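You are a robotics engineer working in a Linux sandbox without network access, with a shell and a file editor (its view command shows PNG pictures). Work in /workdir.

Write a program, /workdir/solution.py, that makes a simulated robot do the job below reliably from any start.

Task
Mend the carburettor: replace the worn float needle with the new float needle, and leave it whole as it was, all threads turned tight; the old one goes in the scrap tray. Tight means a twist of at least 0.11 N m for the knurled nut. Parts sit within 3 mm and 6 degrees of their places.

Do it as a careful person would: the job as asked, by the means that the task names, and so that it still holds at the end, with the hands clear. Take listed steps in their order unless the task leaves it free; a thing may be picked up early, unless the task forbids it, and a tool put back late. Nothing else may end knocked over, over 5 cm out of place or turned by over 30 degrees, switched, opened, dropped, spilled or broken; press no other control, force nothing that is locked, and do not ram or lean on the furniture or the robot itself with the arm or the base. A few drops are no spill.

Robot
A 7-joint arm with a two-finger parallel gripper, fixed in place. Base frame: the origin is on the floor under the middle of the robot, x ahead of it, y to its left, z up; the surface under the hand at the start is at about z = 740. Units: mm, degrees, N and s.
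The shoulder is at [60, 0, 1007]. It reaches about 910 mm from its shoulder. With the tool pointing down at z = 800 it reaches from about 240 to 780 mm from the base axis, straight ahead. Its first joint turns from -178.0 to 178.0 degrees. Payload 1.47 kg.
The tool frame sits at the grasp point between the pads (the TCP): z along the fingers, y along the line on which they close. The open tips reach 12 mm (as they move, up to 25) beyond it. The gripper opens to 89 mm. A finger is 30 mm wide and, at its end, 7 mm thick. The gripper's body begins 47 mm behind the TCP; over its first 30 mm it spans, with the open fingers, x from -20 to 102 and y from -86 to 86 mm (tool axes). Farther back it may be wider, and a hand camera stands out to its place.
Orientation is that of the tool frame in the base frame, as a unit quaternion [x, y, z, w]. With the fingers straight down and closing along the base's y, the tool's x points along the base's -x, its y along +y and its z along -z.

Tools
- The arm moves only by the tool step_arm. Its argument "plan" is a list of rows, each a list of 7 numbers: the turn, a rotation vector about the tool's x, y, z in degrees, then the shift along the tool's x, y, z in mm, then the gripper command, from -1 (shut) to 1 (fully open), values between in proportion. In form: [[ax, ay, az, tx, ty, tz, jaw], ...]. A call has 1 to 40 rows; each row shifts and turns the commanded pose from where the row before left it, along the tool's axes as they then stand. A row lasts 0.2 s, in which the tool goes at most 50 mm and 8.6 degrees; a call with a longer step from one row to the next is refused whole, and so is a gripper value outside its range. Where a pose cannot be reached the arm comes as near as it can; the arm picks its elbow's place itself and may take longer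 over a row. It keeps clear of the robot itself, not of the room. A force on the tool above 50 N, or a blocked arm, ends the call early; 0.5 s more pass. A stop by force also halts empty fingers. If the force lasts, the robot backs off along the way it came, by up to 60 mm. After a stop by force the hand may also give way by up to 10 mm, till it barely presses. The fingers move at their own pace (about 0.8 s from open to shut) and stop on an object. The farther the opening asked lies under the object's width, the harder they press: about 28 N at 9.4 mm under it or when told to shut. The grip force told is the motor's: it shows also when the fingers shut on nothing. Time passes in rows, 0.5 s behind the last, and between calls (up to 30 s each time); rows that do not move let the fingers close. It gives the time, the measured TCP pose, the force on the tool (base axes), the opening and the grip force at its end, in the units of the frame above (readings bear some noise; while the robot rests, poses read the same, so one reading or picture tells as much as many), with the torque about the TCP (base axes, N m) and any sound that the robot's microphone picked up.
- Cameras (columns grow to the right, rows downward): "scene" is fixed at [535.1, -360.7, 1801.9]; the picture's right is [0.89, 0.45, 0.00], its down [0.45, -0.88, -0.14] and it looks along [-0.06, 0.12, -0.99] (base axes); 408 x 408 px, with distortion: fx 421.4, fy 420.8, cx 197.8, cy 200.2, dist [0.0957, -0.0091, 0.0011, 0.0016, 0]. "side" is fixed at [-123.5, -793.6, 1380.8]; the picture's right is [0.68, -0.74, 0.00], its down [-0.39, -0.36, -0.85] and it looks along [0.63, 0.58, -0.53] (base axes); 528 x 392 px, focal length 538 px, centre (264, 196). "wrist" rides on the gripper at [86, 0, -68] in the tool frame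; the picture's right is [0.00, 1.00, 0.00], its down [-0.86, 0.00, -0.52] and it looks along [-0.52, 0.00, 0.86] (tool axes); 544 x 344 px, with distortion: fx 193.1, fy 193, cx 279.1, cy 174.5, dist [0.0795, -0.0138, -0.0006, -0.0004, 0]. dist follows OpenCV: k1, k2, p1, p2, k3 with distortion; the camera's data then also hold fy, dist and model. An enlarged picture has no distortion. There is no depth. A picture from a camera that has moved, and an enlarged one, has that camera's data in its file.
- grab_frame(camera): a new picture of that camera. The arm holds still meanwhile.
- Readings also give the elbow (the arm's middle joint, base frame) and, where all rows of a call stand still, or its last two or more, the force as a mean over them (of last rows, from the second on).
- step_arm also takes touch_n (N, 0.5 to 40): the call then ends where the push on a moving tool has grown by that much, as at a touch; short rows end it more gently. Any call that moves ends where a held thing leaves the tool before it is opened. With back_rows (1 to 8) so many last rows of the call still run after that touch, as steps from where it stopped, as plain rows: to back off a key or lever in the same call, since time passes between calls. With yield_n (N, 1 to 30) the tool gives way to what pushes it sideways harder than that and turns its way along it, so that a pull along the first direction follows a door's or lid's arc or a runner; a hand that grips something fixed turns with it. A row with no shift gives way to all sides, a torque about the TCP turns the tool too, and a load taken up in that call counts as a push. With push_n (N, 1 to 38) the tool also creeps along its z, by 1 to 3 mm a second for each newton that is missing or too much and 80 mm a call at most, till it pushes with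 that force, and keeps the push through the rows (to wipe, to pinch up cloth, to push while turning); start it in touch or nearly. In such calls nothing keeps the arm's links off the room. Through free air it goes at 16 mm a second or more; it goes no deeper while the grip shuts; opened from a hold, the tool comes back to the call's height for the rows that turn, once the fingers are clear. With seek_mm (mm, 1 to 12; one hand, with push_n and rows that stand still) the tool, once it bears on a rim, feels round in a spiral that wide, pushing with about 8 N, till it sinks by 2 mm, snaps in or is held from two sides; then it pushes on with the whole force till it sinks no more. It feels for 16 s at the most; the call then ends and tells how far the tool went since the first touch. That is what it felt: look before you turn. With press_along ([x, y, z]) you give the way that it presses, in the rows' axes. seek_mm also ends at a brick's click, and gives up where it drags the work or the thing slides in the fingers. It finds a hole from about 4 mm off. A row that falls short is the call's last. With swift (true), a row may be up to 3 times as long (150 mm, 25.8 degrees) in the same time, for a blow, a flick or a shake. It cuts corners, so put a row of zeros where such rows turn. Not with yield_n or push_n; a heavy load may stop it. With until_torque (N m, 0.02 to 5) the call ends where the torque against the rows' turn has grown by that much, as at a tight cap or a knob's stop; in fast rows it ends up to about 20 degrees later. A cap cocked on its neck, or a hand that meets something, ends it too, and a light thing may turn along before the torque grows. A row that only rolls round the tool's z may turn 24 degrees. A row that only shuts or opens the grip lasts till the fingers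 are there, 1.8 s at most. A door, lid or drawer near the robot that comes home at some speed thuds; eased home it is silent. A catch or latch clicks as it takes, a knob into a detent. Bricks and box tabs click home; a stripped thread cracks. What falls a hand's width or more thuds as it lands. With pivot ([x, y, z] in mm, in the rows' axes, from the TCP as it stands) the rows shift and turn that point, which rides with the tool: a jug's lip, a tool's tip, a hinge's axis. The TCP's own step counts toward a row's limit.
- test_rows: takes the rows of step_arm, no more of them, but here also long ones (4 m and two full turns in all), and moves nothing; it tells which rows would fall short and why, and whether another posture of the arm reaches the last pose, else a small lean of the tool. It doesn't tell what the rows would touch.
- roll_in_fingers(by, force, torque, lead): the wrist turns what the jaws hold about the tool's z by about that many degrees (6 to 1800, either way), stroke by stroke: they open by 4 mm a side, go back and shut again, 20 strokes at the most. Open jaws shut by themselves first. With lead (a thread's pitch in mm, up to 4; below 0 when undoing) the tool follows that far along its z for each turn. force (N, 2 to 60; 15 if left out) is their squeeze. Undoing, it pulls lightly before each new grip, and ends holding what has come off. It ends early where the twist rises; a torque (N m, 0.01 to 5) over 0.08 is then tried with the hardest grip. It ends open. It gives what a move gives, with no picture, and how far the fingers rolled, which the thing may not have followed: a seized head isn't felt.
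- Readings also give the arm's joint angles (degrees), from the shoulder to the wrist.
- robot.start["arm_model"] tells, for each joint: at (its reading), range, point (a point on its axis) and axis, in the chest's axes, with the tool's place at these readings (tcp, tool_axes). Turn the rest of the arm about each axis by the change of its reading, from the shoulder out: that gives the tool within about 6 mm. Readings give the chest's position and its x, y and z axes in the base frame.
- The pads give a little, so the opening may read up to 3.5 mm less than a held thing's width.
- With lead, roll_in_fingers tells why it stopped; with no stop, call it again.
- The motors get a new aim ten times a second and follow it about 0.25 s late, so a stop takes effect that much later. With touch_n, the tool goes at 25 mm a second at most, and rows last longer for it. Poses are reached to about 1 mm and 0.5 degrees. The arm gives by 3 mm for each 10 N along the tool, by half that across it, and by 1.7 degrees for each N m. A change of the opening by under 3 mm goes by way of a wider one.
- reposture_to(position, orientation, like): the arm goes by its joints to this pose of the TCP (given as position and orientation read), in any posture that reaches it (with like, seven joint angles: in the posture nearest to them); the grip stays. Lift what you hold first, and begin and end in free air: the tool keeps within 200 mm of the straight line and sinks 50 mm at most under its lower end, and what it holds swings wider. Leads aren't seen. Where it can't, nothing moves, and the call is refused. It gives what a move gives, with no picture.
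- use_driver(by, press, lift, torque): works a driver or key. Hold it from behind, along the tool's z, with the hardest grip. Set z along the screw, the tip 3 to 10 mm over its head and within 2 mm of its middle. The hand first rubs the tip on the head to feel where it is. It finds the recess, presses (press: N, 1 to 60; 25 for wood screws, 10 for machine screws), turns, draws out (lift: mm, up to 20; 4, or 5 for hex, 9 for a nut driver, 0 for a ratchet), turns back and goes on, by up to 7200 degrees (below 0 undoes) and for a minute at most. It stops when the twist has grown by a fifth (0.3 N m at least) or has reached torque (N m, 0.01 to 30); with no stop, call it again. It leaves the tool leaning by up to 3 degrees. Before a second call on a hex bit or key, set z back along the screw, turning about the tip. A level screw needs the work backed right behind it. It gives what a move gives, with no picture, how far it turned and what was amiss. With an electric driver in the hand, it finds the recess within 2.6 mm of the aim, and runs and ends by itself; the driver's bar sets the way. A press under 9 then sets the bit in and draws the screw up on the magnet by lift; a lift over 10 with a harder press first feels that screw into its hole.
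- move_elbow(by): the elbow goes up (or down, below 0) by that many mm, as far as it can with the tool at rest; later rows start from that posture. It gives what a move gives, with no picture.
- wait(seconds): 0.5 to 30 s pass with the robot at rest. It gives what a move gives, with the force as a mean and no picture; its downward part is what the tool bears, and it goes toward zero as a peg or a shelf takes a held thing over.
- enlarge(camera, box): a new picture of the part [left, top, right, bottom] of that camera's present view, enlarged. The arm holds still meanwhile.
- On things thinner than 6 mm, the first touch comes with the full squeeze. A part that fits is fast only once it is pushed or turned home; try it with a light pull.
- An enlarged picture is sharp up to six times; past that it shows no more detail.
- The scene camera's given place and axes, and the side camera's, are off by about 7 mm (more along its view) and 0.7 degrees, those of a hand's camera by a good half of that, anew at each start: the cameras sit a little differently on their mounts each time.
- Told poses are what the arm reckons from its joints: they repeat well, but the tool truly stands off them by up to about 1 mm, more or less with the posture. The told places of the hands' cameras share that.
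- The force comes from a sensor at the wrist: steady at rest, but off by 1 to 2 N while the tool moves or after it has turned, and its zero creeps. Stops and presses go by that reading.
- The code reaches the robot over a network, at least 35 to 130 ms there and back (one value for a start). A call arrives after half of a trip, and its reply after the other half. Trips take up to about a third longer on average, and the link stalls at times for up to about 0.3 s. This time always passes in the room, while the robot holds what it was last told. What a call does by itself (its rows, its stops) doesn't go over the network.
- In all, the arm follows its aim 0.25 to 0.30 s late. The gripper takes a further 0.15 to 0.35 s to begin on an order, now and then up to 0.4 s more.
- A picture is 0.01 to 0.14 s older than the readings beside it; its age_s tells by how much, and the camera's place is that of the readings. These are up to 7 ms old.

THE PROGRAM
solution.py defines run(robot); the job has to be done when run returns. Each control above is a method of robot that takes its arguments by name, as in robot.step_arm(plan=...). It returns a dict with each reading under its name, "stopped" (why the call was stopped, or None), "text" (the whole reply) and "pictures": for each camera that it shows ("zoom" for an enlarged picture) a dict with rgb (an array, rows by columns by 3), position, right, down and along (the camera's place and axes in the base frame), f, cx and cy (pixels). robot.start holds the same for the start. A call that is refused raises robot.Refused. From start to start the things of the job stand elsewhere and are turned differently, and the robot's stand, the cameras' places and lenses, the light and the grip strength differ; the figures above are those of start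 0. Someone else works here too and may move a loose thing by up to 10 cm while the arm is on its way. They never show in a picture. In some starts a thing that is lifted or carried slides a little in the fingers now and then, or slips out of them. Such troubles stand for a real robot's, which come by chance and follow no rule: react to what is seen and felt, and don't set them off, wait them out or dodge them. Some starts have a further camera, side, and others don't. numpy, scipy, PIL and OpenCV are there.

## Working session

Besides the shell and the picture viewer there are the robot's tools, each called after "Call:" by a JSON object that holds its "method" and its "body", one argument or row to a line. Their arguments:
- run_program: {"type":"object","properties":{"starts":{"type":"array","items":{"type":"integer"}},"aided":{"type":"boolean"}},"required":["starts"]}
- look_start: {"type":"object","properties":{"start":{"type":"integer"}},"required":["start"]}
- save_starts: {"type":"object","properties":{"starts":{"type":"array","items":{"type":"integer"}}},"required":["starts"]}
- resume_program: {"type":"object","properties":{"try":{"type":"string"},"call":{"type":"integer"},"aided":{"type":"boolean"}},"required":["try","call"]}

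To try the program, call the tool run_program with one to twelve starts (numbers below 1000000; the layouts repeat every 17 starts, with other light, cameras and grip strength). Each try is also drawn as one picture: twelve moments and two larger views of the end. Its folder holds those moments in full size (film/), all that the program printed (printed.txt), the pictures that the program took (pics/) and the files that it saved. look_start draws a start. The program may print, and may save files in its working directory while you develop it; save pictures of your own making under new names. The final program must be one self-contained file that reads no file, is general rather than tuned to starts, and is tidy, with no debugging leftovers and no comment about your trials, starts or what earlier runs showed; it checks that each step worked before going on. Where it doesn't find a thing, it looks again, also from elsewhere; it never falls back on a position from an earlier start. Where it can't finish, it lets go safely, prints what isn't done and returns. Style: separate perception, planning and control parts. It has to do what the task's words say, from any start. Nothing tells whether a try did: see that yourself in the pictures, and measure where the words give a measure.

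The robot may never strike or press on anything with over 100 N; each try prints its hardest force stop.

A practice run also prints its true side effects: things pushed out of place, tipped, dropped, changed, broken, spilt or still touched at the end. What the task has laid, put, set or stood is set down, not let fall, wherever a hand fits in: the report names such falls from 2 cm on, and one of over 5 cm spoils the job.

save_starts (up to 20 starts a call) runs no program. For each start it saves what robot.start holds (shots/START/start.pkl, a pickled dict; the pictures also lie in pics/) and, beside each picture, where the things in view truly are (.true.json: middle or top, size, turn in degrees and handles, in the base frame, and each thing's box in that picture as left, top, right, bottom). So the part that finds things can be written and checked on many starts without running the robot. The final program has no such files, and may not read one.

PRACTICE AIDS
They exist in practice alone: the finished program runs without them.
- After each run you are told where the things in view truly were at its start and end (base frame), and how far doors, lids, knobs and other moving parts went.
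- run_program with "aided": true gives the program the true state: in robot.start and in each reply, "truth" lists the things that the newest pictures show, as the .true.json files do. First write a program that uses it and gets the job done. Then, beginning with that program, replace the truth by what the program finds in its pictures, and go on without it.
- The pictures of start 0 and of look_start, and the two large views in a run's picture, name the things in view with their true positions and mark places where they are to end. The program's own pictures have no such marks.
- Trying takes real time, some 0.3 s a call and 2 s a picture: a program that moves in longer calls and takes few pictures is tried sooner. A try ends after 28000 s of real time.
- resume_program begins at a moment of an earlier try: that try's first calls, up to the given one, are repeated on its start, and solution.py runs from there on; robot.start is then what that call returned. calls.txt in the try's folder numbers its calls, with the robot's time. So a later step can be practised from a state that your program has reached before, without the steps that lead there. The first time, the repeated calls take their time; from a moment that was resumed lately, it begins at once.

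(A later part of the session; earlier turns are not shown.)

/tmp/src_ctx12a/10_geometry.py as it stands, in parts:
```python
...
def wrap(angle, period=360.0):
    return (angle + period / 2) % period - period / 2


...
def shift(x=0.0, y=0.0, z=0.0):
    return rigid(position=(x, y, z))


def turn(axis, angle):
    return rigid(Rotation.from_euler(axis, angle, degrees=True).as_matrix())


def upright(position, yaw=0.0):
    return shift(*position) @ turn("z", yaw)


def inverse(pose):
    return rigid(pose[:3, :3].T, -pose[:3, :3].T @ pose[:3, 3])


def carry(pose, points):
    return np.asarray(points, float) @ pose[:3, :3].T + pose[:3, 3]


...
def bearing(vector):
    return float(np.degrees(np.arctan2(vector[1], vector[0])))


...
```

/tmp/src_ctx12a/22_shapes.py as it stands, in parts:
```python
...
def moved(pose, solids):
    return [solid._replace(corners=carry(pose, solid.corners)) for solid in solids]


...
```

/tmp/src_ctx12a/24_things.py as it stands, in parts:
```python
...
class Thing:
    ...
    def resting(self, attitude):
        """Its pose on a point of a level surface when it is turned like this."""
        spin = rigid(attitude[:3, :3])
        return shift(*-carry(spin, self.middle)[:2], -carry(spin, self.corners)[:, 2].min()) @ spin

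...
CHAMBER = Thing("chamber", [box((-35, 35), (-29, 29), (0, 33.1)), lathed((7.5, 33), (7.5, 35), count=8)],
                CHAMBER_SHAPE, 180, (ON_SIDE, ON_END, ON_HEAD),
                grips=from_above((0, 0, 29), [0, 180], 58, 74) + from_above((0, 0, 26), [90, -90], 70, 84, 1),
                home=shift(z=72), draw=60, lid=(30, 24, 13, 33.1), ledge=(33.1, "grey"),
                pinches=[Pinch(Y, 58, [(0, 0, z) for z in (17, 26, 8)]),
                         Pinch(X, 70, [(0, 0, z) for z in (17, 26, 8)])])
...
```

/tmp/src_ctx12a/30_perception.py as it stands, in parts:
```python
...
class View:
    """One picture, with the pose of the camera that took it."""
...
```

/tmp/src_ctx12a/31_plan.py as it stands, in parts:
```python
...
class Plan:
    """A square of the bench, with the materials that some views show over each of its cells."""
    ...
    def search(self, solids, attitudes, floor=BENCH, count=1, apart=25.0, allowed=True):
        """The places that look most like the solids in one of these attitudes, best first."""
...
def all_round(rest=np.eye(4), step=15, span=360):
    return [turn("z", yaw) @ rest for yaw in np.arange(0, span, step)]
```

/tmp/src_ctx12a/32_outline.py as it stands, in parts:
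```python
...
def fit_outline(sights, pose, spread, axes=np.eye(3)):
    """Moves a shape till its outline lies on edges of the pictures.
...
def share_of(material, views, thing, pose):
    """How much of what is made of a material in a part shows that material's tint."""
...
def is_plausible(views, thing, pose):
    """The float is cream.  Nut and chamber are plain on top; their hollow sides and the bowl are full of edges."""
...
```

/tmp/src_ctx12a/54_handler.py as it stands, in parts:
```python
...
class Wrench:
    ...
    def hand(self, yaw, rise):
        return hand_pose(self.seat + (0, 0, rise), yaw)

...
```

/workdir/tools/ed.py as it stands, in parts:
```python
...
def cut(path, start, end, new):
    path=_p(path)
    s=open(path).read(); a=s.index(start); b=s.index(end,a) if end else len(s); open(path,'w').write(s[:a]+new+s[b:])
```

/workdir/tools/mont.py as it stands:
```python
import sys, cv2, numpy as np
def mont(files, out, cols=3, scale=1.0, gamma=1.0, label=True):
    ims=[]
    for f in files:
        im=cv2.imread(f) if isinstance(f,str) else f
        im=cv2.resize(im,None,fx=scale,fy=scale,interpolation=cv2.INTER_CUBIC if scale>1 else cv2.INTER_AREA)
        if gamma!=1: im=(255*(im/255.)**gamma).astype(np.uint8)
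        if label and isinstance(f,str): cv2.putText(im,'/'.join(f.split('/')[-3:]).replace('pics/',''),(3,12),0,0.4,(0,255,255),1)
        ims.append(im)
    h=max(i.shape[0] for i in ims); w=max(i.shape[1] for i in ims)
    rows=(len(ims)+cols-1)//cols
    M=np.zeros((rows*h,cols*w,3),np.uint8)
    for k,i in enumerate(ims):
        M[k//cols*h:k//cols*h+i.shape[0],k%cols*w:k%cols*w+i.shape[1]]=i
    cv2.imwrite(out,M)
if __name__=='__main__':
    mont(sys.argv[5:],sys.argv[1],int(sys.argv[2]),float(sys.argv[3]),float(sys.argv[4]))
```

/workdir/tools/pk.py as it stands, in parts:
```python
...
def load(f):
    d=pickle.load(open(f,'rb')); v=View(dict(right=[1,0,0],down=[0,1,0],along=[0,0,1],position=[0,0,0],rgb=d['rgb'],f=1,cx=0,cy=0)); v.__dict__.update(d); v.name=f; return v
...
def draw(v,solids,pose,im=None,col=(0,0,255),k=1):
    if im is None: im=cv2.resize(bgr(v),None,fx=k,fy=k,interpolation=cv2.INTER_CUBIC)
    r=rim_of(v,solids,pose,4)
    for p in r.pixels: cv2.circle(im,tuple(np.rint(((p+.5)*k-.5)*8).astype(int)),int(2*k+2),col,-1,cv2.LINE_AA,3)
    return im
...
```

```bash
cd /workdir && ls tools && cat tools/ndrop.py && cat tools/hook.py tools/hook2.py && cat runs/052_start293/pics/357_zoom.json
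```

```text
ba.py
berths.py
carries.py
dev.sh
devlib.py
drop.py
drops.py
dry.py
ed.py
exp.sh
hook.py
hook2.py
lst.py
mc.py
mc2.py
mk.sh
mont.py
ndrop.py
orth.py
perch.py
pk.py
plane.py
plate.py
rep.py
rooms.py
slips.py
t1.py
t10.py
t11.py
t12.py
t13.py
t14.py
t15.py
t16.py
t17.py
t18.py
t19.py
t2.py
t20.py
t21.py
t22.py
t23.py
t24.py
t25.py
t26.py
t27.py
t28.py
t29.py
t3.py
t30.py
t31.py
t32.py
t33.py
t4.py
t5.py
t6.py
t7.py
t8.py
t9.py
t_kin.py
tumble.py

# ---- dev experiment: let go of a needle over the bowl, to practise the recovery
import random as _rnd
def _where(job,thing):
    job.scout.overlook(place_of(job.room.poses[CARB])); job.eyes.picture('scene'); job.eyes.picture()
    t=TRUTH.get(_TN[thing.name])
    say('LANDED',thing.name,(carry(inverse(job.room.poses[CARB]),t['centre']),t.get('tilt'),round(t['yaw']-yaw_of(job.room.poses[CARB]))) if t and t['at']>=SPY[0].n-1 else 'unseen')
def _drop(job,thing,R):
    h,arm,room=job.handler,job.arm,job.room
    job.scout.locate(thing)
    th,move=job.plan(thing)
    h.take(thing,move.source,move.grip)
    C=room.poses[CARB]
    d=C[:3,:3]@np.array([R.uniform(-1,1),R.uniform(-1,1),0])+(0,0,R.uniform(-18,5))
    arm.go(shift(z=d[2])@arm.aim,shift(*d)@arm.aim)
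    say('DROP %s d %s'%(thing.name,C[:3,:3].T@d))
    arm.set_opening(12); arm.go(shift(z=15)@arm.aim); arm.set_opening(0)
    p=arm.aim; _where(job,thing); job.pilot.travel([p])
    first=[1]
    def attempt():
        if first: first.pop(); raise Mishap('dropped on purpose')
        return True
    job.persist(attempt)
_S=Job.steps
def _steps(job):
    R=_rnd.Random(int(job.arm.robot.start['pictures']['wrist']['rgb'].sum())+SEED)
    def worn():
        _drop(job,WORN_NEEDLE,R)
        try: job.scrap_worn_needle(); say('END OK worn')
        except Trouble as e: say('END FAILED worn',e); raise
    def new():
        _drop(job,NEW_NEEDLE,R)
        try: job.fit_new_needle(); say('END OK new',TRUTH['new float needle'].get('tilt'))
        except Trouble as e: say('END FAILED new',e); raise
    s=_S(job)
    return s[:5]+[('worn',worn),s[6],('n',new),('n',new),('n',new)]
Job.steps=_steps
SEED=0


# ---------------- dev hook
import pickle as _pk, time as _time, sys as _sys, traceback as _tb
np.set_printoptions(precision=1,suppress=True,linewidth=200)
TRUTH={}; TAG=[None]; _N=[0]; JOB=[None]; VERB=[1]
class _Spy:
    def __init__(s,r): s._r=r; s.start=r.start; s.Refused=r.Refused; s.n=0; s.jm=0; s._t(r.start); s.last=r.start; s.log=open('log.txt','w')
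    def _t(s,r):
        for t in r.get('truth',[]): TRUTH[t['name']]=dict(t,at=s.n)
    def __getattr__(s,name):
        f=getattr(s._r,name)
        def call(**kw):
            r=f(**kw); s.n+=1; s._t(r)
            fr=_sys._getframe(1); st=[]
            while fr and len(st)<4: st.append(fr.f_code.co_name); fr=fr.f_back
            if 'position' in r:
                s.last=r; s.jm=np.maximum(s.jm,np.abs(r['joint angles'])[[2,6]]); R=Rotation.from_quat(r['orientation']).as_matrix()
                s.log.write('%d t%.0f %s %s n%d %s p%s a%s F%s T%s op%.1f g%.0f j%s %s\n'%(s.n,r['time_s'],name,'<'.join(st),len(kw.get('plan',[])),{k:v for k,v in kw.items() if k not in('plan','position','orientation','like')},np.array(r['position']),np.array(hand_angles(rigid(R))),np.array(r['wrist_force']),np.round(r['wrist_torque'],2).tolist(),r['opening'],r['gripper_force'],np.array(r['joint angles'])[[2,6]],(r.get('stopped') or '').replace('the force on the tool changed by as much as was asked; the commanded pose now lies on the row\'s line, as far along as the tool got','TOUCH'))); s.log.flush()
            if r.get('stopped') and 'as was asked' not in str(r['stopped']) and 'torque' not in str(r['stopped']): say('%s STOPPED: %s'%(name,r['stopped']))
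            if name=='step_arm' and 'out of reach' in r.get('text',''): say('SHORT STOPPED',st,r['text'][r['text'].index('as the arm can')+14:].split('\n')[0])
            if 'sound' in r.get('text','').lower() or r.get('sound'): say('SOUND',r.get('sound') or r['text'][-200:])
            return r
        return call
_SAID=[]
def say(*a):
    m='[%d t%.0f] '%(SPY[0].n,SPY[0].last.get('time_s',0))+' '.join(map(str,a)); open('said.txt','a').write(m+'\n')
    if any(k in m for k in('END','Traceback','File ','SOUND','STOPPED')): print(m[:700])
    SPY[0].log.write('   # '+' '.join(map(str,a))+'\n')
def _save(v,cam):
    d=dict(v.__dict__); d['truth']={k:t for k,t in TRUTH.items()}; d['cam']=cam; d['call']=SPY[0].n
    if JOB[0]: d['poses']={k.name:p for k,p in JOB[0].room.poses.items()}; d['floor']=JOB[0].room.floor
    fr=_sys._getframe(2); tag=fr.f_code.co_name
    while tag in('look','look_twice','<listcomp>','<genexpr>'): fr=fr.f_back; tag=fr.f_code.co_name
    th=fr.f_locals.get('thing'); tag+='_'+th.name.replace(' ','') if th else ''
    name='d%03d_%s'%(_N[0],TAG[0] or tag); _N[0]+=1
    _pk.dump(d,open(name+'.pkl','wb')); v.name=name
    return v
SPY=[None]
_p,_c=Eyes.picture,Eyes.close_up
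Eyes.picture=lambda s,camera='wrist':_save(_p(s,camera),camera)
Eyes.close_up=lambda s,point,radius,camera='wrist':_save(_c(s,point,radius,camera),camera)
def spy(robot):
    SPY[0]=_Spy(robot); return SPY[0]
def true_pose(name):
    t=TRUTH[name]; return upright((*t['centre'][:2],t['foot_top_z'][0]),t['yaw'])
_TN={'nut':'knurled nut','chamber':'float chamber','float':'twin float','new needle':'new float needle','worn needle':'worn float needle','scrap tray':'scrap tray','needle block':'needle block','leaflet':'carburettor leaflet'}
def rel(p):
    r=JOB[0].room; C=r.poses.get(CARB,np.eye(4)); q=inverse(C)@p
    return '%s y%.0f up%.2f'%(q[:3,3],yaw_of(q),q[2,2])
def terr(thing,pose):
    t=TRUTH.get(_TN.get(thing.name))
    if not t or pose is None or t['at']<SPY[0].n-1 or 'centre' not in t: return ''
    return 'err %s'%(carry(pose,thing.middle)-t['centre'])
def _wrap(owner,name,post):
    f=getattr(owner,name) if not isinstance(owner,dict) else owner[name]
    def g(*a,**k):
        t0=_time.process_time()
        try: r=f(*a,**k)
        except Trouble as e:
            if not getattr(e,'said',0): say('RAISE in',name,repr(e)); e.said=1
            raise
        m=post(r,*a,**k)
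        if m: say(name,m)
        return r
    if isinstance(owner,dict): owner[name]=g
    else: setattr(owner,name,g)
_G=globals(); _last=[None]
def _fo(r,*a,**k): _last[:]=[r,_last[0]]
_wrap(_G,'fit_outline',_fo)
_wrap(Eyes,'calibrate',lambda r,s:'%.2f %s'%(_last[0].support,place_of(s.mount)))
_wrap(Scout,'feel_floor',lambda r,s:'%.2f'%s.room.floor)
_wrap(Scout,'measure_carburettor',lambda r,s:'%.2f %s z%.1f'%(_last[0].support,terr(CHAMBER,s.room.poses[CHAMBER]),s.room.poses[CARB][2,3]))
_wrap(Scout,'spot',lambda r,s,t,c:t.name+' '+' | '.join('%.2f %s'%(m.score,rel(m.pose)) for m in r))
_rc=recognise
def recognise(v,t,*a,**k):
    fits=sorted(_rc(v,t,*a,**k),key=lambda f:-f.support); r=likeliest(fits); tr=TRUTH.get(_TN.get(t.name),{})
    say('recognise %s %.2f %s %s true tilt %s next %s %s'%(t.name,r.support,rel(r.pose) if fits else '',terr(t,r.pose),tr.get('tilt'),'%.2f/%.0f'%(fits[1].support,fits[1].pose[2,2]) if len(fits)>1 else '-',v[0].name[:4])); return fits
_wrap(_G,'confirm',lambda r,v,t,*a,**k:'%s %.2f %s %s %s'%(t.name,_last[0].support,rel(_last[0].pose),terr(t,_last[0].pose),v[0].name[:4]))
_ak=askew
def askew(v,t,p):
    fits=list(_ak(v,t,p)); r=likeliest(fits); say('askew %s %.2f %s %s plausible %s %s'%(t.name,r.support,rel(r.pose),terr(t,r.pose),[int(is_plausible(v,t,f.pose)) for f in fits],v[0].name[:4])); return fits
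_wrap(Pilot,'try_travel',lambda r,*a,**k:None if r else 'NO WAY')
def _ha(p): q=inverse(JOB[0].room.poses[CARB])@p; return 'yaw %.0f tilt %.0f'%hand_angles(q)
_wrap(Handler,'take',lambda r,s,t,src,g:'%s %s op %.1f'%(t.name,_ha(src@g.frame),s.arm.opening))
_wrap(_G,'slide_in_hand',lambda r,v,t,p:'%s %.2f shift %s %s'%(t.name,max(f.support for f in _last[:2]),r,v.name[:4]))
_wrap(Handler,'lower',lambda r,s,goal:'%s %s %s short %.1f'%(s.thing.name,rel(goal),_ha(goal@s.grip.frame),r))
_wrap(_G,'tip_astray',lambda r,v,p:'%.2f %s %s'%(r,terr(NEW_NEEDLE,p),v.name[:4]))
_wrap(Handler,'shove',lambda r,s,t,m:'SHOVE %s %s'%(_ha(m.start),m.way))
_wrap(Handler,'recover',lambda r,s:'done')
_wrap(Scout,'note_loose_furniture',lambda r,s:' '.join('%s %s'%(t.name,rel(s.room.poses[t])[:-7]) for t in r))
for _n in ('undo','do_up','start_thread'): _wrap(Wrench,_n,lambda r,s:'done range %.0f'%(s.high-s.low))
_wrap(Pilot,'travel',lambda *a:None)
_run=run
def run(robot):
    robot=spy(robot); _i=Job.__init__
    def init(s,r): _i(s,r); JOB[0]=s
    Job.__init__=init
    t0=_time.process_time()
    try: _run(robot)
    except Exception: say(_tb.format_exc()[-900:])
    say('END cpu %.0f j3max %.0f j7max %.0f'%(_time.process_time()-t0,*SPY[0].jm))
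_st=Arm.settle
def _settle(s):
    e=inverse(s.aim)@s.pose; SPY[0].log.write('   # aim error %s %s\n'%(place_of(s.pose)-place_of(s.aim),Rotation.from_matrix(e[:3,:3]).as_rotvec(degrees=True))); _st(s)
Arm.settle=_settle
{"position": [481.7, -45.0, 917.0], "right": [-0.508, -0.8614, -0.0005], "down": [-0.7375, 0.4346, 0.5169], "along": [-0.445, 0.263, -0.8561], "f": 394.7, "cx": 274.6, "cy": 250.8, "age_s": 0.021}
```

```bash
cd /workdir && cat src/42_routes.py src/50_control.py src/20_parts.py
```

```text
# ---- Ways for the hand -------------------------------------------------------------------------------

def at_height(pose, z):
    return shift(z=z - pose[2, 3]) @ pose


def glide(kinematics, start, goal, stride=14.0, swing=6.0):
    """Poses from start to goal; the hand turns the way that keeps the wrist off its ends."""
    (yaw0, tilt0), (yaw1, tilt1) = hand_angles(start), hand_angles(goal)
    change, ends = wrap(yaw1 - yaw0), [kinematics.posture(pose, 0.0) for pose in (start, goal)]
    if ends[0] is not None and ends[1] is not None:
        expected = wrap(ends[1][0] - ends[0][0]) - (ends[1][6] - ends[0][6])
        change += 360 * round((expected - change) / 360)
    count = int(np.ceil(max(distance(start, goal) / stride, np.hypot(change, tilt1 - tilt0) / swing, 1)))
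    return [hand_pose(place_of(start) + s * (place_of(goal) - place_of(start)),
                      yaw0 + s * change, tilt0 + s * (tilt1 - tilt0)) for s in np.linspace(0, 1, count + 1)]


def ramps(kinematics, start, first, last, goal):
    """Ways that slant from their lower end, which keep a load low for longer; the flattest first."""
    level = glide(kinematics, first, last)
    for count in (len(level) * eighths // 8 for eighths in (6, 5, 4, 3, 2)):
        yield [start, level[count], last] if start[2, 3] < goal[2, 3] else [first, level[-1 - count], goal]


def route(room, start, goal, opening, load=None):
    """The lowest clear way up, across and down, as its corners; `load` has points in the tool frame."""
    def clear(pose):
        return room.clearance(pose, opening) >= least and (
            load is None or room.distances(carry(pose, load)).min() > 6 and carry(pose, load)[:, 2].min() > room.floor)

    def passable(poses):
        return all(map(clear, poses[::-5] + poses)) and all(map(room.kinematics.reaches, poses[3::3]))

    pivots = [SHOULDER + share * (place_of(end) - SHOULDER) for share in (1.0, 0.75) for end in (start, goal)]
    pivots.append(carry(room.bench, (0, -room.half_width / 2, 0)))
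    lowest, ceilings = max(start[2, 3], goal[2, 3]), [room.kinematics.ceiling(end) for end in (start, goal)]
    tightest = np.clip(min(room.clearance(end, opening) for end in (start, goal)), -8, 5) - 1.5
    heights = np.arange(lowest, max(lowest + 1, BENCH + 380), 12.0)
    for least, z in chain(product((10, max(tightest, -1.5)), heights), product([tightest], heights[::-1])):
        first, last = at_height(start, min(z, ceilings[0])), at_height(goal, min(z, ceilings[1]))
        detours = ([first, *(hand_pose((*pivot[:2], z), hand_angles(end)[0]) for end in (start, goal)), last]
                   for pivot in pivots)
        ways = chain(() if load is None else ramps(room.kinematics, start, first, last, goal), [[first, last]], detours)
        for corners in ways if clear(first) and clear(last) else ():
            if passable([pose for pair in zip(corners, corners[1:]) for pose in glide(room.kinematics, *pair)]):
                return [start, *corners, goal]
    return None


def vantages(room, mount, points, reach, yaw, opening, ignore=()):
    """Hand poses from which the camera sees the points from `reach` away or more, nearest to `yaw` first."""
    sight = (-np.sin(np.radians(20)), 0, np.cos(np.radians(20)))
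    for tilt, farther in ((0, 0), (0, 55), (15, 55), (0, 130), (-15, 55), (20, 130)):
        for swing in sorted(range(-150, 181, 30), key=abs):
            hand = hand_pose((0, 0, 0), yaw + swing, tilt)
            eye = points.mean(0) - (reach + farther) * carry(hand, sight)
            hand = shift(*eye - place_of(hand @ mount)) @ hand
            if room.in_sight(eye, points, ignore).all() and room.allows(hand, opening, caution=2.5):
                yield hand


def overlooks(room, mount, point, yaw):
    """Hand poses that hold the camera high over a point, looking down."""
    for swing, (aside, tilt) in product((0, 90, -90, 180), ((0, 31), (-50, 38), (70, 20))):
        hand = hand_pose((0, 0, 0), yaw + swing, tilt)
        eye = carry(upright((*point[:2], BENCH), yaw + swing), (aside, 0, 430))
        hand = shift(*eye - place_of(hand @ mount)) @ hand
        if room.allows(hand, FULL_OPENING, caution=2.5):
            yield hand


def turning_range(room, pose, opening, ignore):
    """The widest range of yaws, half a turn at most, through which the hand can roll at this place."""
    azimuth = bearing(place_of(pose) - SHOULDER)
    yaws = azimuth + np.arange(-145.0, 146.0, 5.0)
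    for caution, needed in ((3.0, 150), (2.0, 90), (1.0, 30)):
        free = [room.allows(hand_pose(place_of(pose), yaw), opening, ignore, caution) for yaw in yaws]
        for steps in range(36, needed // 5 - 1, -1):
            firsts = [first for first in range(len(yaws) - steps) if all(free[first:first + steps + 1])]
            if firsts:
                return yaws[firsts[len(firsts) // 2]], yaws[firsts[len(firsts) // 2] + steps]
    raise Trouble("there is no room to turn the nut")


# ======================================================================================================
# Control
# ======================================================================================================

class Arm:
    """Moves the tool through poses of the base frame and keeps the last readings."""
    SHORT = "out of reach"

    def __init__(self, robot):
        self.robot = robot
        self.jaw = 1.0
        self.read(robot.start)
        self.aim = self.pose

    def read(self, reply):
        self.reply = reply
        self.pose = rigid(Rotation.from_quat(reply["orientation"]).as_matrix(), reply["position"])
        self.opening = reply["opening"]
        self.joints = np.array(reply["joint angles"])
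        self.grip_force = reply["gripper_force"]
        self.push = -self.pose[:3, 2] @ reply["wrist_force"]

    @property
    def yaw(self):
        return hand_angles(self.pose)[0]

    def step(self, rows, **stops):
        """Runs the rows; tells why they ended early, or None."""
        self.read(self.robot.step_arm(plan=rows, **stops))
        reason = self.reply["stopped"] or (self.SHORT if self.SHORT in self.reply["text"] else None)
        if reason:
            self.aim = self.pose
        return reason

    def follow(self, poses, stride=40.0, swing=8.0, **stops):
        """Goes through the poses; tells why it stopped on the way, or None."""
        path = [self.aim]
        for pose in poses:
            last = path[-1]
            count = int(np.ceil(max(distance(last, pose) / stride, angle_between(last, pose) / swing, 1)))
            path += [between(last, pose, done / count) for done in range(1, count + 1)]
        steps = [inverse(one) @ other for one, other in zip(path, path[1:])]
        rows = [[*Rotation.from_matrix(step[:3, :3]).as_rotvec(degrees=True).tolist(), *step[:3, 3].tolist(), self.jaw]
                for step in steps]
        for first in range(0, len(rows), 40):
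            if reason := self.step(rows[first:first + 40], **stops):
                return reason
        self.aim = path[-1]
        return None

    def go(self, *poses, **options):
        """Goes through the poses, where nothing is expected to be in the way."""
        reason = self.follow(poses, **options)
        if reason:
            raise Mishap(f"the arm stopped: {reason}")

    def settle(self):
        """In free air: keeps the reckoned aim from drifting away from the readings."""
        astray = distance(self.aim, self.pose) > 2 or angle_between(self.aim, self.pose) > 1.5
        self.aim = between(self.aim, self.pose, 1.0 if astray else 0.1)

    def feel(self, goal, force=3.0, stride=1.5):
        """Creeps to the goal; tells whether it touched something before it got there."""
        start = self.aim
        reason = self.follow([goal], stride, touch_n=force)
        if reason and "as much as was asked" not in reason:
            raise Mishap(f"the arm stopped: {reason}")
        if reason:
            line = place_of(goal) - place_of(start)
            self.aim = between(start, goal, (place_of(self.pose) - place_of(start)) @ line / (line @ line + 1e-9))
        return bool(reason)

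    def set_opening(self, opening):
        self.jaw = float(np.clip(2 * opening / FULL_OPENING - 1, -1, 1))
        if "force" in (self.step([[0, 0, 0, 0, 0, 0, self.jaw]]) or ""):
            raise Mishap("the fingers have met something")

    def back_off(self, length):
        """Draws the hand back along its fingers, as far as the arm allows."""
        reason = self.follow([self.aim @ shift(z=-length)], 10.0)
        if reason not in (None, self.SHORT):
            raise Mishap(f"the arm stopped: {reason}")

    def reposture(self, pose, joints):
        """Goes to the pose in about this posture; tells whether the arm found a way."""
        try:
            self.read(self.robot.reposture_to(position=pose[:3, 3].tolist(), like=joints.tolist(),
                                              orientation=Rotation.from_matrix(pose[:3, :3]).as_quat().tolist()))
        except self.robot.Refused:
            return False
        self.aim = self.pose
        return True

    def raise_elbow(self):
        """The elbow drifts to the side on the way; this brings it back over the line from shoulder to wrist."""
        for _ in range(2):
            if 30 < abs(self.joints[2]) < 90:
                with suppress(self.robot.Refused):
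                    self.read(self.robot.move_elbow(by=200))


class Pilot:
    """Takes the hand from place to place, clear of the things in the room."""

    def __init__(self, arm, room):
        self.arm, self.room = arm, room

    def set_opening(self, opening):
        """Moves the empty fingers, after rising as far as they need for it."""
        pose, sweep = self.arm.aim, np.linspace(self.arm.opening, opening, 6)
        while min(self.room.clearance(pose, gap) for gap in sweep) < 4 and pose[2, 3] < BENCH + 200:
            pose = shift(z=10) @ pose
        if pose is not self.arm.aim:
            self.arm.go(pose)
        self.arm.set_opening(opening)

    def swing_to(self, hand):
        """Goes to a high pose over anything on the bench; the elbow goes up as far along the way as it can."""
        arm, kinematics, height = self.arm, self.room.kinematics, BENCH + 380
        arm.go(at_height(arm.aim, max(height, arm.aim[2, 3])))
        high = at_height(hand, max(height, hand[2, 3]))
        for pose in glide(kinematics, arm.aim, high)[::-5]:
            joints = kinematics.posture(pose, -15.0)
            if joints is not None and arm.reposture(pose, joints):
                break
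        arm.go(*glide(kinematics, arm.aim, high), hand)

    def travel(self, goals, load=None):
        if not self.try_travel(goals, load):
            raise Mishap("there is no clear way for the hand")

    def try_travel(self, goals, load=None):
        """Goes to the first of the goals to which there is a clear way; tells whether there was one."""
        for goal in islice(goals, 6):
            corners = route(self.room, self.arm.aim, goal, self.arm.opening, load)
            if corners:
                legs = [glide(self.room.kinematics, start, end, 30.0, 7.5)[1:] + [end, end]
                        for start, end in zip(corners, corners[1:])
                        if distance(start, end) + angle_between(start, end) > 0.1]
                reason = self.arm.follow([*chain(*legs), goal])
                if reason == self.arm.SHORT:
                    continue
                if reason or self.arm.push > 15:
                    if load is None:
                        self.room.beware(place_of(self.arm.pose) - (0, 0, 10))
                    raise Mishap(f"the arm stopped: {reason or 'the hand has met something'}")
                self.arm.raise_elbow()
                self.arm.settle()
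                return True
        return False


# ======================================================================================================
# The parts and the hand
# ======================================================================================================
# Each thing has its origin under its middle.  The carburettor's lies on the bench under the stud, with
# x toward its mouth; chamber and float have the same axes when they are fitted.

BENCH = 740.0
SHOULDER = np.array([60.0, 0.0, 1007.0])
FULL_OPENING = 89.0
UPRIGHT = np.eye(4)


def tip_reach(opening):
    """How far the finger tips reach beyond the TCP: they swing on 55 mm links."""
    return float(np.sqrt(55.0 ** 2 - (opening / 2 - 9.0) ** 2) - 30.0)
```

```bash
cd /workdir && cat tools/drop.py; echo -----; cat tools/drops.py; echo -----; cat tools/perch.py | head -60; echo ----; cat tools/tumble.py | head -60; cat tools/exp.sh
```

```text
# ---- dev experiment: the fingers open now and then during a carry, to practise the recovery
import random as _rnd
_R=[None]; _DROPS={}
_ODDS={'nut':0.4,'new needle':0.45,'worn needle':0.15,'chamber':0.45,'float':0.4}; _MOST={'nut':3,'new needle':2,'worn needle':1,'chamber':1,'float':1}
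_fw=Arm.follow
def _follow(s,poses,stride=40.0,swing=8.0,**stops):
    h=JOB[0].handler
    if _R[0] is None: _R[0]=_rnd.Random(int(1e4*s.robot.start['chest axes'][0][1]+s.robot.start['pictures']['wrist']['rgb'].sum()))
    if not h.thing or _sys._getframe(2).f_code.co_name!='try_travel' or _DROPS.get(h.thing.name,0)>=_MOST[h.thing.name] or _R[0].random()>_ODDS[h.thing.name] or len(poses)<6 or abs(hand_angles(poses[-1])[1])>30:
        return _fw(s,poses,stride,swing,**stops)
    _DROPS[h.thing.name]=_DROPS.get(h.thing.name,0)+1
    k=_R[0].randrange(0,min(len(poses),36)-3); path=[s.aim,*poses[:k+4]]; wide=2*(h.grip.width+5)/FULL_OPENING-1
    rows=[[*Rotation.from_matrix(st[:3,:3]).as_rotvec(degrees=True).tolist(),*st[:3,3].tolist(),s.jaw if i<k else wide] for i,st in enumerate(inverse(a)@b for a,b in zip(path,path[1:]))]
    s.read(s.robot.step_arm(plan=rows)); s.aim=s.pose; s.jaw=wide
    say('DROP %s from %s near %s'%(h.thing.name,rel(path[0])[:-12],rel(path[k+2])[:-12]))
    s.set_opening(max(h.grip.width-12,0))
    return 'dropped on purpose'
Arm.follow=_follow
-----
import sys,glob,re
for d in sorted(glob.glob(f'/workdir/runs/{sys.argv[1]}_start*')):
    L=open(d+'/said.txt').read().splitlines(); out=[]
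    for i,l in enumerate(L):
        m=re.search(r'^\[(\d+).*DROP (.*?) from (\[.*?\]) .*near (\[.*?\])',l)
        if m:
            nxt=[k for k in L[i:] if re.search(r'(recognise|confirm|askew) '+m.group(2)+r' 0\.(4[5-9]|[5-9])',k)]
            r=lambda s:str([round(float(x)) for x in s.strip('[]').split()]).replace(' ','')
            q=re.search(r'\] .*?(\[.*?\]) y\S+ up(\S+)',nxt[0]) if nxt else None
            out.append('%s:%s %s->%s'%(m.group(1),m.group(2)[:4],r(m.group(4)),r(q.group(1))+'u'+q.group(2)[:-1] if q else 'LOST'))
    print(d.split('start')[1],' | '.join(out))
-----

# ---- dev experiment: let go of chamber and float over the carburettor, to practise the recovery
import random as _rnd
def _drop(job,thing,R):
    h,arm=job.handler,job.arm
    job.scout.locate(thing)
    th,move=job.plan(thing)
    h.reach_for(thing,move.source,move.grip); h.squeeze(thing,move.grip)
    z=R.choice([R.uniform(10,30),R.uniform(25,60),60]); h.lift(thing,move.grip,shift(z=z)@arm.aim)
    d=(22 if z==60 else 1.5 if z<45 else 4)*np.array([R.uniform(-1,1),R.uniform(-1,1),0])
    arm.go(shift(*d)@arm.aim@turn('z',R.uniform(-3,3)))
    say('DROP %s z %.0f d %s'%(thing.name,z,d))
    arm.set_opening(move.grip.width+5); arm.go(shift(z=15)@arm.aim); arm.set_opening(move.grip.width-12)
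    h.recover()
def _steps(job):
    R=_rnd.Random(int(job.arm.robot.start['pictures']['wrist']['rgb'].sum()))
    def cycle(thing):
        _drop(job,thing,R); job.take_off(thing); job.fit(thing); say('CYCLE OK',thing.name)
    return [('survey',job.scout.survey),('needle',lambda:job.scout.locate(NEW_NEEDLE)),('nut',lambda:job.take_off(NUT))]+[('c',lambda:cycle(CHAMBER))]*4+[('off',lambda:job.take_off(CHAMBER))]+[('f',lambda:cycle(FLOAT))]*4
Job.steps=_steps
----

# ---- dev experiment: parts are laid on their sides or heads after they come off
import random as _rnd
_to=Job.take_off; _done=set()
def _take_off(s,thing):
    _to(s,thing)
    if thing in _done: return
    _done.add(thing); rnd=_rnd.Random(int(1000*s.eyes.mount[:3,3].sum())+len(_done)); k=rnd.randrange(1,len(thing.rests)+1); k=min(k,len(thing.rests)-1)
    target=thing.rests[k]; say('TUMBLE',thing.name,'to rest',k)
    def attempt():
        pose=s.scout.locate(thing); now=pose[2,:3]@target[2,:3]
        if now>0.9: return True
        for rest in nearest_rests(thing,target):
            if rest[2,:3]@target[2,:3]>now+0.4:
                for lean in thing.leanings(rest):
                    m=choose_move(s.room,thing,loose_grips(s.room,thing,pose,s.arm.yaw),free_places(s.room,thing,lean))
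                    if m: return s.handler.carry_out(thing,m)
        say('TUMBLE no move'); return True
    s.persist(attempt); say('TUMBLE done')
Job.take_off=_take_off
#!/bin/bash
# solution.py = src + hook + experiment on stdin
cd /workdir; cat src/*.py tools/hook.py - > solution.py; python3 -m py_compile solution.py
```

```bash
cd /workdir && cat > tools/t34.py <<'E'
import sys; sys.path.insert(0,'/workdir/tools')
from pk import *
import json,time
from PIL import Image
def V(run,n):
    f=glob.glob(f'/workdir/runs/{run}/pics/{n:03d}_*.png')[0]; d=json.load(open(f[:-3]+'json')); d['rgb']=np.array(Image.open(f).convert('RGB')); v=View(d); v.name=f[-12:]; return v
if __name__=='__main__':
    vs=[V('052_start293',n) for n in (357,359,361,363,365,335)]
    thing=CHAMBER; C=upright((455,-85,740),-90)
    near=np.array([435,-10,788.])
    for pair in ((0,1),(2,3),(3,4)):
        views=[vs[i] for i in pair]; t0=time.time()
        plan=Plan(views,near,22+2*thing.radius,thing.radius/14)
        ms=[]
        for heading,lean in product(range(0,180,45),(30,60)):
            rest=thing.resting(turn('y',lean)@turn('z',heading))
            ms+=plan.search(thing.shape,all_round(rest,20),740,1)
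        t1=time.time()
        middle=shift(*thing.middle); sights=[(v,moved(inverse(middle),thing.shape)) for v in views]
        fits=[]
        for m in ms:
            f=fit_outline(sights,m.pose@middle,(8,8,8,15,15,15)); f2=fit_outline(sights,f.pose,(3,3,3,5,5,5)); p=f2.pose@inverse(middle)
            fits.append((f2.support,p))
            print('%.2f %.2f %.2f'%(m.score,f.support,f2.support),carry(m.pose,thing.middle)-near,carry(p,thing.middle)-near,(inverse(C)@p)[2,:3],'low %.1f'%(carry(p,thing.corners)[:,2].min()-740),is_plausible(views,thing,p),'%.2f'%share_of('grey',views,thing,p))
        print(t1-t0,time.time()-t1)
        p=max(fits,key=lambda f:f[0])[1]
        mont([draw(v,thing.shape,p) for v in vs],f'/tmp/m{pair[0]}.png',3,0.8)
E
OMP_NUM_THREADS=1 python3 tools/t34.py
```

```text
0.31 0.29 0.30 [ -8.08  -4.61 -15.34] [ -6.11 -12.07 -24.07] [-0.52 -0.04  0.85] low -10.4 False 0.87
0.25 0.28 0.30 [ -8.08 -15.04  -8.94] [-14.84 -15.13  -6.72] [-0.91 -0.19  0.38] low -2.6 False 0.74
0.30 0.25 0.25 [ -4.61  -4.61 -10.22] [-2.01 -4.02 -6.18] [-0.37  0.22  0.9 ] low 6.8 False 0.77
0.30 0.33 0.36 [  2.35 -15.04  -0.06] [-1.9  -4.48  1.42] [-0.64  0.58  0.51] low 1.4 True 0.87
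0.29 0.32 0.32 [ -8.08  -8.08 -18.34] [-10.22  -5.71 -30.59] [-0.38  0.51  0.77] low -24.1 False 0.91
0.29 0.32 0.32 [ -8.08 -11.56 -14.14] [ -9.44  -5.22 -12.79] [-0.23  0.81  0.54] low -5.6 False 0.76
0.30 0.54 0.54 [ -4.61  -4.61 -10.22] [ 0.27 -1.59 -0.78] [0.66 0.53 0.53] low -0.6 True 0.93
0.31 0.56 0.56 [  2.35 -11.56  -0.06] [ 1.15 -1.61  0.08] [0.7  0.52 0.49] low -0.0 True 0.93
0.8361859321594238 1.577139139175415
0.32 0.32 0.32 [ -4.61   2.35 -15.34] [ -1.07  -7.97 -13.85] [-0.38 -0.11  0.92] low 1.7 False 0.78
0.25 0.26 0.27 [-4.61 -4.61 -8.94] [-8.22 -6.53 -4.34] [-0.77 -0.25  0.58] low -0.9 False 0.69
0.33 0.28 0.28 [ -1.13  -1.13 -10.22] [-2.92  1.65 -7.02] [-0.41  0.27  0.87] low 3.7 False 0.70
0.31 0.35 0.35 [ 2.35 -4.61 -0.06] [  5.77 -11.34  -3.13] [-0.64  0.63  0.44] low -3.5 False 0.71
0.31 0.27 0.27 [ -4.61   2.35 -18.34] [ -0.28  -2.02 -19.36] [0.11 0.58 0.81] low -6.2 True 0.82
0.30 0.42 0.42 [ -8.08  -1.13 -14.14] [-2.55 -3.72 -5.73] [0.11 0.83 0.54] low 4.8 True 0.89
0.34 0.27 0.27 [ -1.13  -1.13 -10.22] [ -1.64  -1.87 -13.27] [0.4  0.47 0.79] low -6.6 False 0.78
0.34 0.53 0.54 [-1.13 -1.13 -0.06] [ 0.63  1.38 -2.57] [0.63 0.56 0.54] low -2.3 False 0.90
0.6266772747039795 1.3285584449768066
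0.35 0.36 0.37 [ -4.61  -1.13 -15.34] [  1.02 -10.2  -19.3 ] [-0.35 -0.27  0.9 ] low -7.1 True 0.84
0.27 0.32 0.35 [ -8.08 -11.56  -8.94] [-15.23 -11.1   -8.66] [-0.84 -0.22  0.49] low -5.1 False 0.71
0.34 0.28 0.27 [ -4.61  -4.61 -10.22] [ -9.     1.05 -12.13] [-0.21  0.31  0.93] low 3.3 True 0.72
0.31 0.37 0.37 [ 9.31 -8.08 -0.06] [19.48 -5.77 -4.22] [-0.55  0.75  0.37] low -3.6 False 0.75
0.34 0.29 0.31 [ -8.08  -8.08 -18.34] [-11.18   1.67 -22.94] [0.03 0.53 0.85] low -6.0 False 0.77
0.32 0.35 0.35 [ -8.08  -4.61 -14.14] [-10.85   0.5  -13.28] [-0.19  0.83  0.52] low -5.1 False 0.66
0.34 0.38 0.38 [ -4.61  -4.61 -10.22] [  5.23 -11.62 -10.86] [0.3  0.33 0.9 ] low 1.6 True 0.81
0.33 0.57 0.57 [-1.13  2.35 -0.06] [2.83 1.5  1.7 ] [0.69 0.52 0.51] low 1.7 True 0.89
0.6884722709655762 1.1925411224365234
```

View /tmp/m0.png

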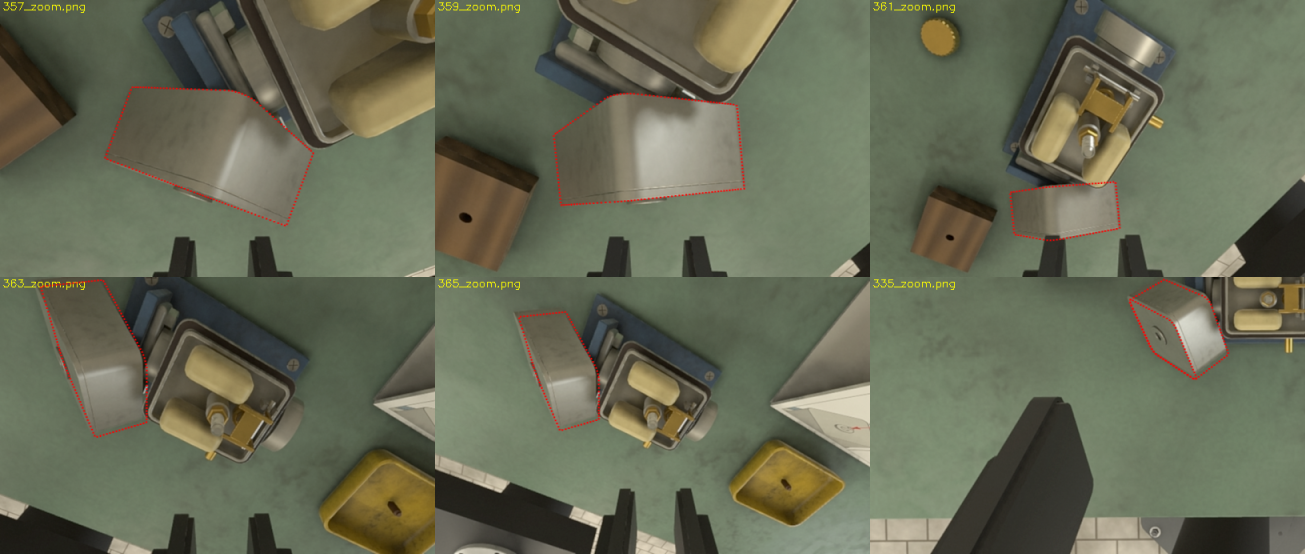

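```bash
cd /workdir && cat src/10_geometry.py | sed -n 1,75p; cat tools/ed.py
```

```text
# ======================================================================================================
# Geometry
# ======================================================================================================

def wrap(angle, period=360.0):
    return (angle + period / 2) % period - period / 2


def rigid(rotation=np.eye(3), position=(0, 0, 0)):
    pose = np.eye(4)
    pose[:3, :3] = rotation
    pose[:3, 3] = position
    return pose


def shift(x=0.0, y=0.0, z=0.0):
    return rigid(position=(x, y, z))


def turn(axis, angle):
    return rigid(Rotation.from_euler(axis, angle, degrees=True).as_matrix())


def upright(position, yaw=0.0):
    return shift(*position) @ turn("z", yaw)


def inverse(pose):
    return rigid(pose[:3, :3].T, -pose[:3, :3].T @ pose[:3, 3])


def carry(pose, points):
    return np.asarray(points, float) @ pose[:3, :3].T + pose[:3, 3]


def place_of(pose):
    return pose[:3, 3].copy()


def bearing(vector):
    return float(np.degrees(np.arctan2(vector[1], vector[0])))


def yaw_of(pose):
    return bearing(pose[:3, 0])


def is_upright(pose):
    return pose[2, 2] > 0.9


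def angle_between(one, other):
    return float(np.degrees(Rotation.from_matrix(one[:3, :3].T @ other[:3, :3]).magnitude()))


def distance(one, other):
    return float(np.linalg.norm(one[:3, 3] - other[:3, 3]))


def between(one, other, share):
    """The pose that lies this share of the way from one to the other."""
    step = inverse(one) @ other
    twist = Rotation.from_matrix(step[:3, :3]).as_rotvec()
    return one @ rigid(Rotation.from_rotvec(share * twist).as_matrix(), share * step[:3, 3])


def hand_pose(position, yaw, tilt=0.0):
    """The tool pointing down, its camera side toward `yaw`; a positive tilt raises the camera."""
    return upright(position, yaw) @ turn("x", 180) @ turn("y", tilt)


def hand_angles(pose):
    """Yaw and tilt of a hand whose fingers close along a level line."""
    yaw = bearing(pose[:3, 1]) + 90
    return wrap(yaw), float(np.degrees(np.arctan2(pose[2, 0], -pose[2, 2])))
import os
def _p(path): return '/workdir/'+path if os.path.exists('/workdir/'+path) else '/workdir/src/%s.py'%path
def sub(path, old, new):
    path=_p(path)
    s=open(path).read(); assert s.count(old)==1,(path,old,s.count(old)); open(path,'w').write(s.replace(old,new))
def cut(path, start, end, new):
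    path=_p(path)
    s=open(path).read(); a=s.index(start); b=s.index(end,a) if end else len(s); open(path,'w').write(s[:a]+new+s[b:])
```

```bash
cd /workdir && cat > /tmp/e.py <<'E'
import sys; sys.path.insert(0,'/workdir/tools')
from ed import *
cut('10_geometry','def hand_pose(','',
'''def hand_pose(position, yaw, tilt=0.0, roll=0.0):
    """The tool pointing down, its camera side toward `yaw`.  Tilt raises the camera; roll raises one finger."""
    return upright(position, yaw) @ turn("x", 180 + roll) @ turn("y", tilt)


def hand_angles(pose):
    """Yaw, tilt and roll of a hand."""
    tilt, roll = np.degrees([np.arctan2(pose[2, 0], -pose[2, 2]), -np.arcsin(pose[2, 1])])
    return np.array([wrap(bearing(pose[:3, 1]) + 90), tilt, roll])
@@REST@@''') if False else None
E
sed -n 75,125p src/10_geometry.py; grep -n "hand_angles" src/*.py tools/hook*.py
```

```text
    return wrap(yaw), float(np.degrees(np.arctan2(pose[2, 0], -pose[2, 2])))


def box(x, y, z):
    """Corners of a box, from its range along each axis."""
    return np.array(list(product(x, y, z)), float)


def walls(x, y, z):
    """Four boxes round the origin, from their inner and outer distances along x and y."""
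    return [wall * (side, side, 1) for wall in (box(x, (-y[1], y[1]), z), box((-x[1], x[1]), y, z)) for side in (-1, 1)]


def rounded(x, y, z, radius, count=6):
    """Corners of a box whose upright edges are rounded."""
    points = []
    for quarter, (cx, cy) in enumerate([(x[1], y[1]), (x[0], y[1]), (x[0], y[0]), (x[1], y[0])]):
        middle = np.radians(90 * quarter + 45)
        centre = np.array([cx, cy]) - radius * np.sign([np.cos(middle), np.sin(middle)])
        for angle in np.radians(90 * quarter + np.linspace(0, 90, count)):
            points += [[*(centre + radius * np.array([np.cos(angle), np.sin(angle)])), h] for h in z]
    return np.array(points)


def lathed(*profile, at=(0, 0), count=32):
    """Corners of an upright round solid, from pairs of radius and height."""
    angles = np.linspace(0, 2 * np.pi, count, endpoint=False)
    return np.array([[at[0] + r * np.cos(a), at[1] + r * np.sin(a), h] for r, h in profile for a in angles])


def skin(corners, spacing):
    """Points spread over the faces of the box round these corners."""
    low, high = corners.min(0), corners.max(0)
    axes = [np.linspace(a, b, max(2, int(np.ceil((b - a) / spacing)) + 1)) for a, b in zip(low, high)]
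    grid = np.stack(np.meshgrid(*axes), -1).reshape(-1, 3)
    return grid[(np.isclose(grid, low) | np.isclose(grid, high)).any(1)]


def pebble(x, y, z, radius):
    """Corners of a box with all its edges rounded."""
    rings = []
    for angle in np.radians([0, 30, 60, 90]):
        inset, rise = radius * (1 - np.cos(angle)), radius * (1 - np.sin(angle))
        rings.append(rounded((x[0] + inset, x[1] - inset), (y[0] + inset, y[1] - inset),
                             (z[0] + rise, z[1] - rise), radius - inset, 4))
    return np.vstack(rings)


src/10_geometry.py:72:def hand_angles(pose):
src/40_planning.py:35:        joints = np.array([azimuth, 10, 0, 90, 0, 80, wrap(azimuth - hand_angles(pose)[0])])
src/42_routes.py:9:    (yaw0, tilt0), (yaw1, tilt1) = hand_angles(start), hand_angles(goal)
src/42_routes.py:42:        detours = ([first, *(hand_pose((*pivot[:2], z), hand_angles(end)[0]) for end in (start, goal)), last]
src/44_moves.py:47:    return abs(hand[2, 1]) < slope and -42 < hand_angles(hand)[1] < 95 and room.over_bench(hand, grip.width)
src/50_control.py:25:        return hand_angles(self.pose)[0]
tools/hook.py:19:                s.log.write('%d t%.0f %s %s n%d %s p%s a%s F%s T%s op%.1f g%.0f j%s %s\n'%(s.n,r['time_s'],name,'<'.join(st),len(kw.get('plan',[])),{k:v for k,v in kw.items() if k not in('plan','position','orientation','like')},np.array(r['position']),np.array(hand_angles(rigid(R))),np.array(r['wrist_force']),np.round(r['wrist_torque'],2).tolist(),r['opening'],r['gripper_force'],np.array(r['joint angles'])[[2,6]],(r.get('stopped') or '').replace('the force on the tool changed by as much as was asked; the commanded pose now lies on the row\'s line, as far along as the tool got','TOUCH'))); s.log.flush()
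tools/hook2.py:17:def _ha(p): q=inverse(JOB[0].room.poses[CARB])@p; return 'yaw %.0f tilt %.0f'%hand_angles(q)
```

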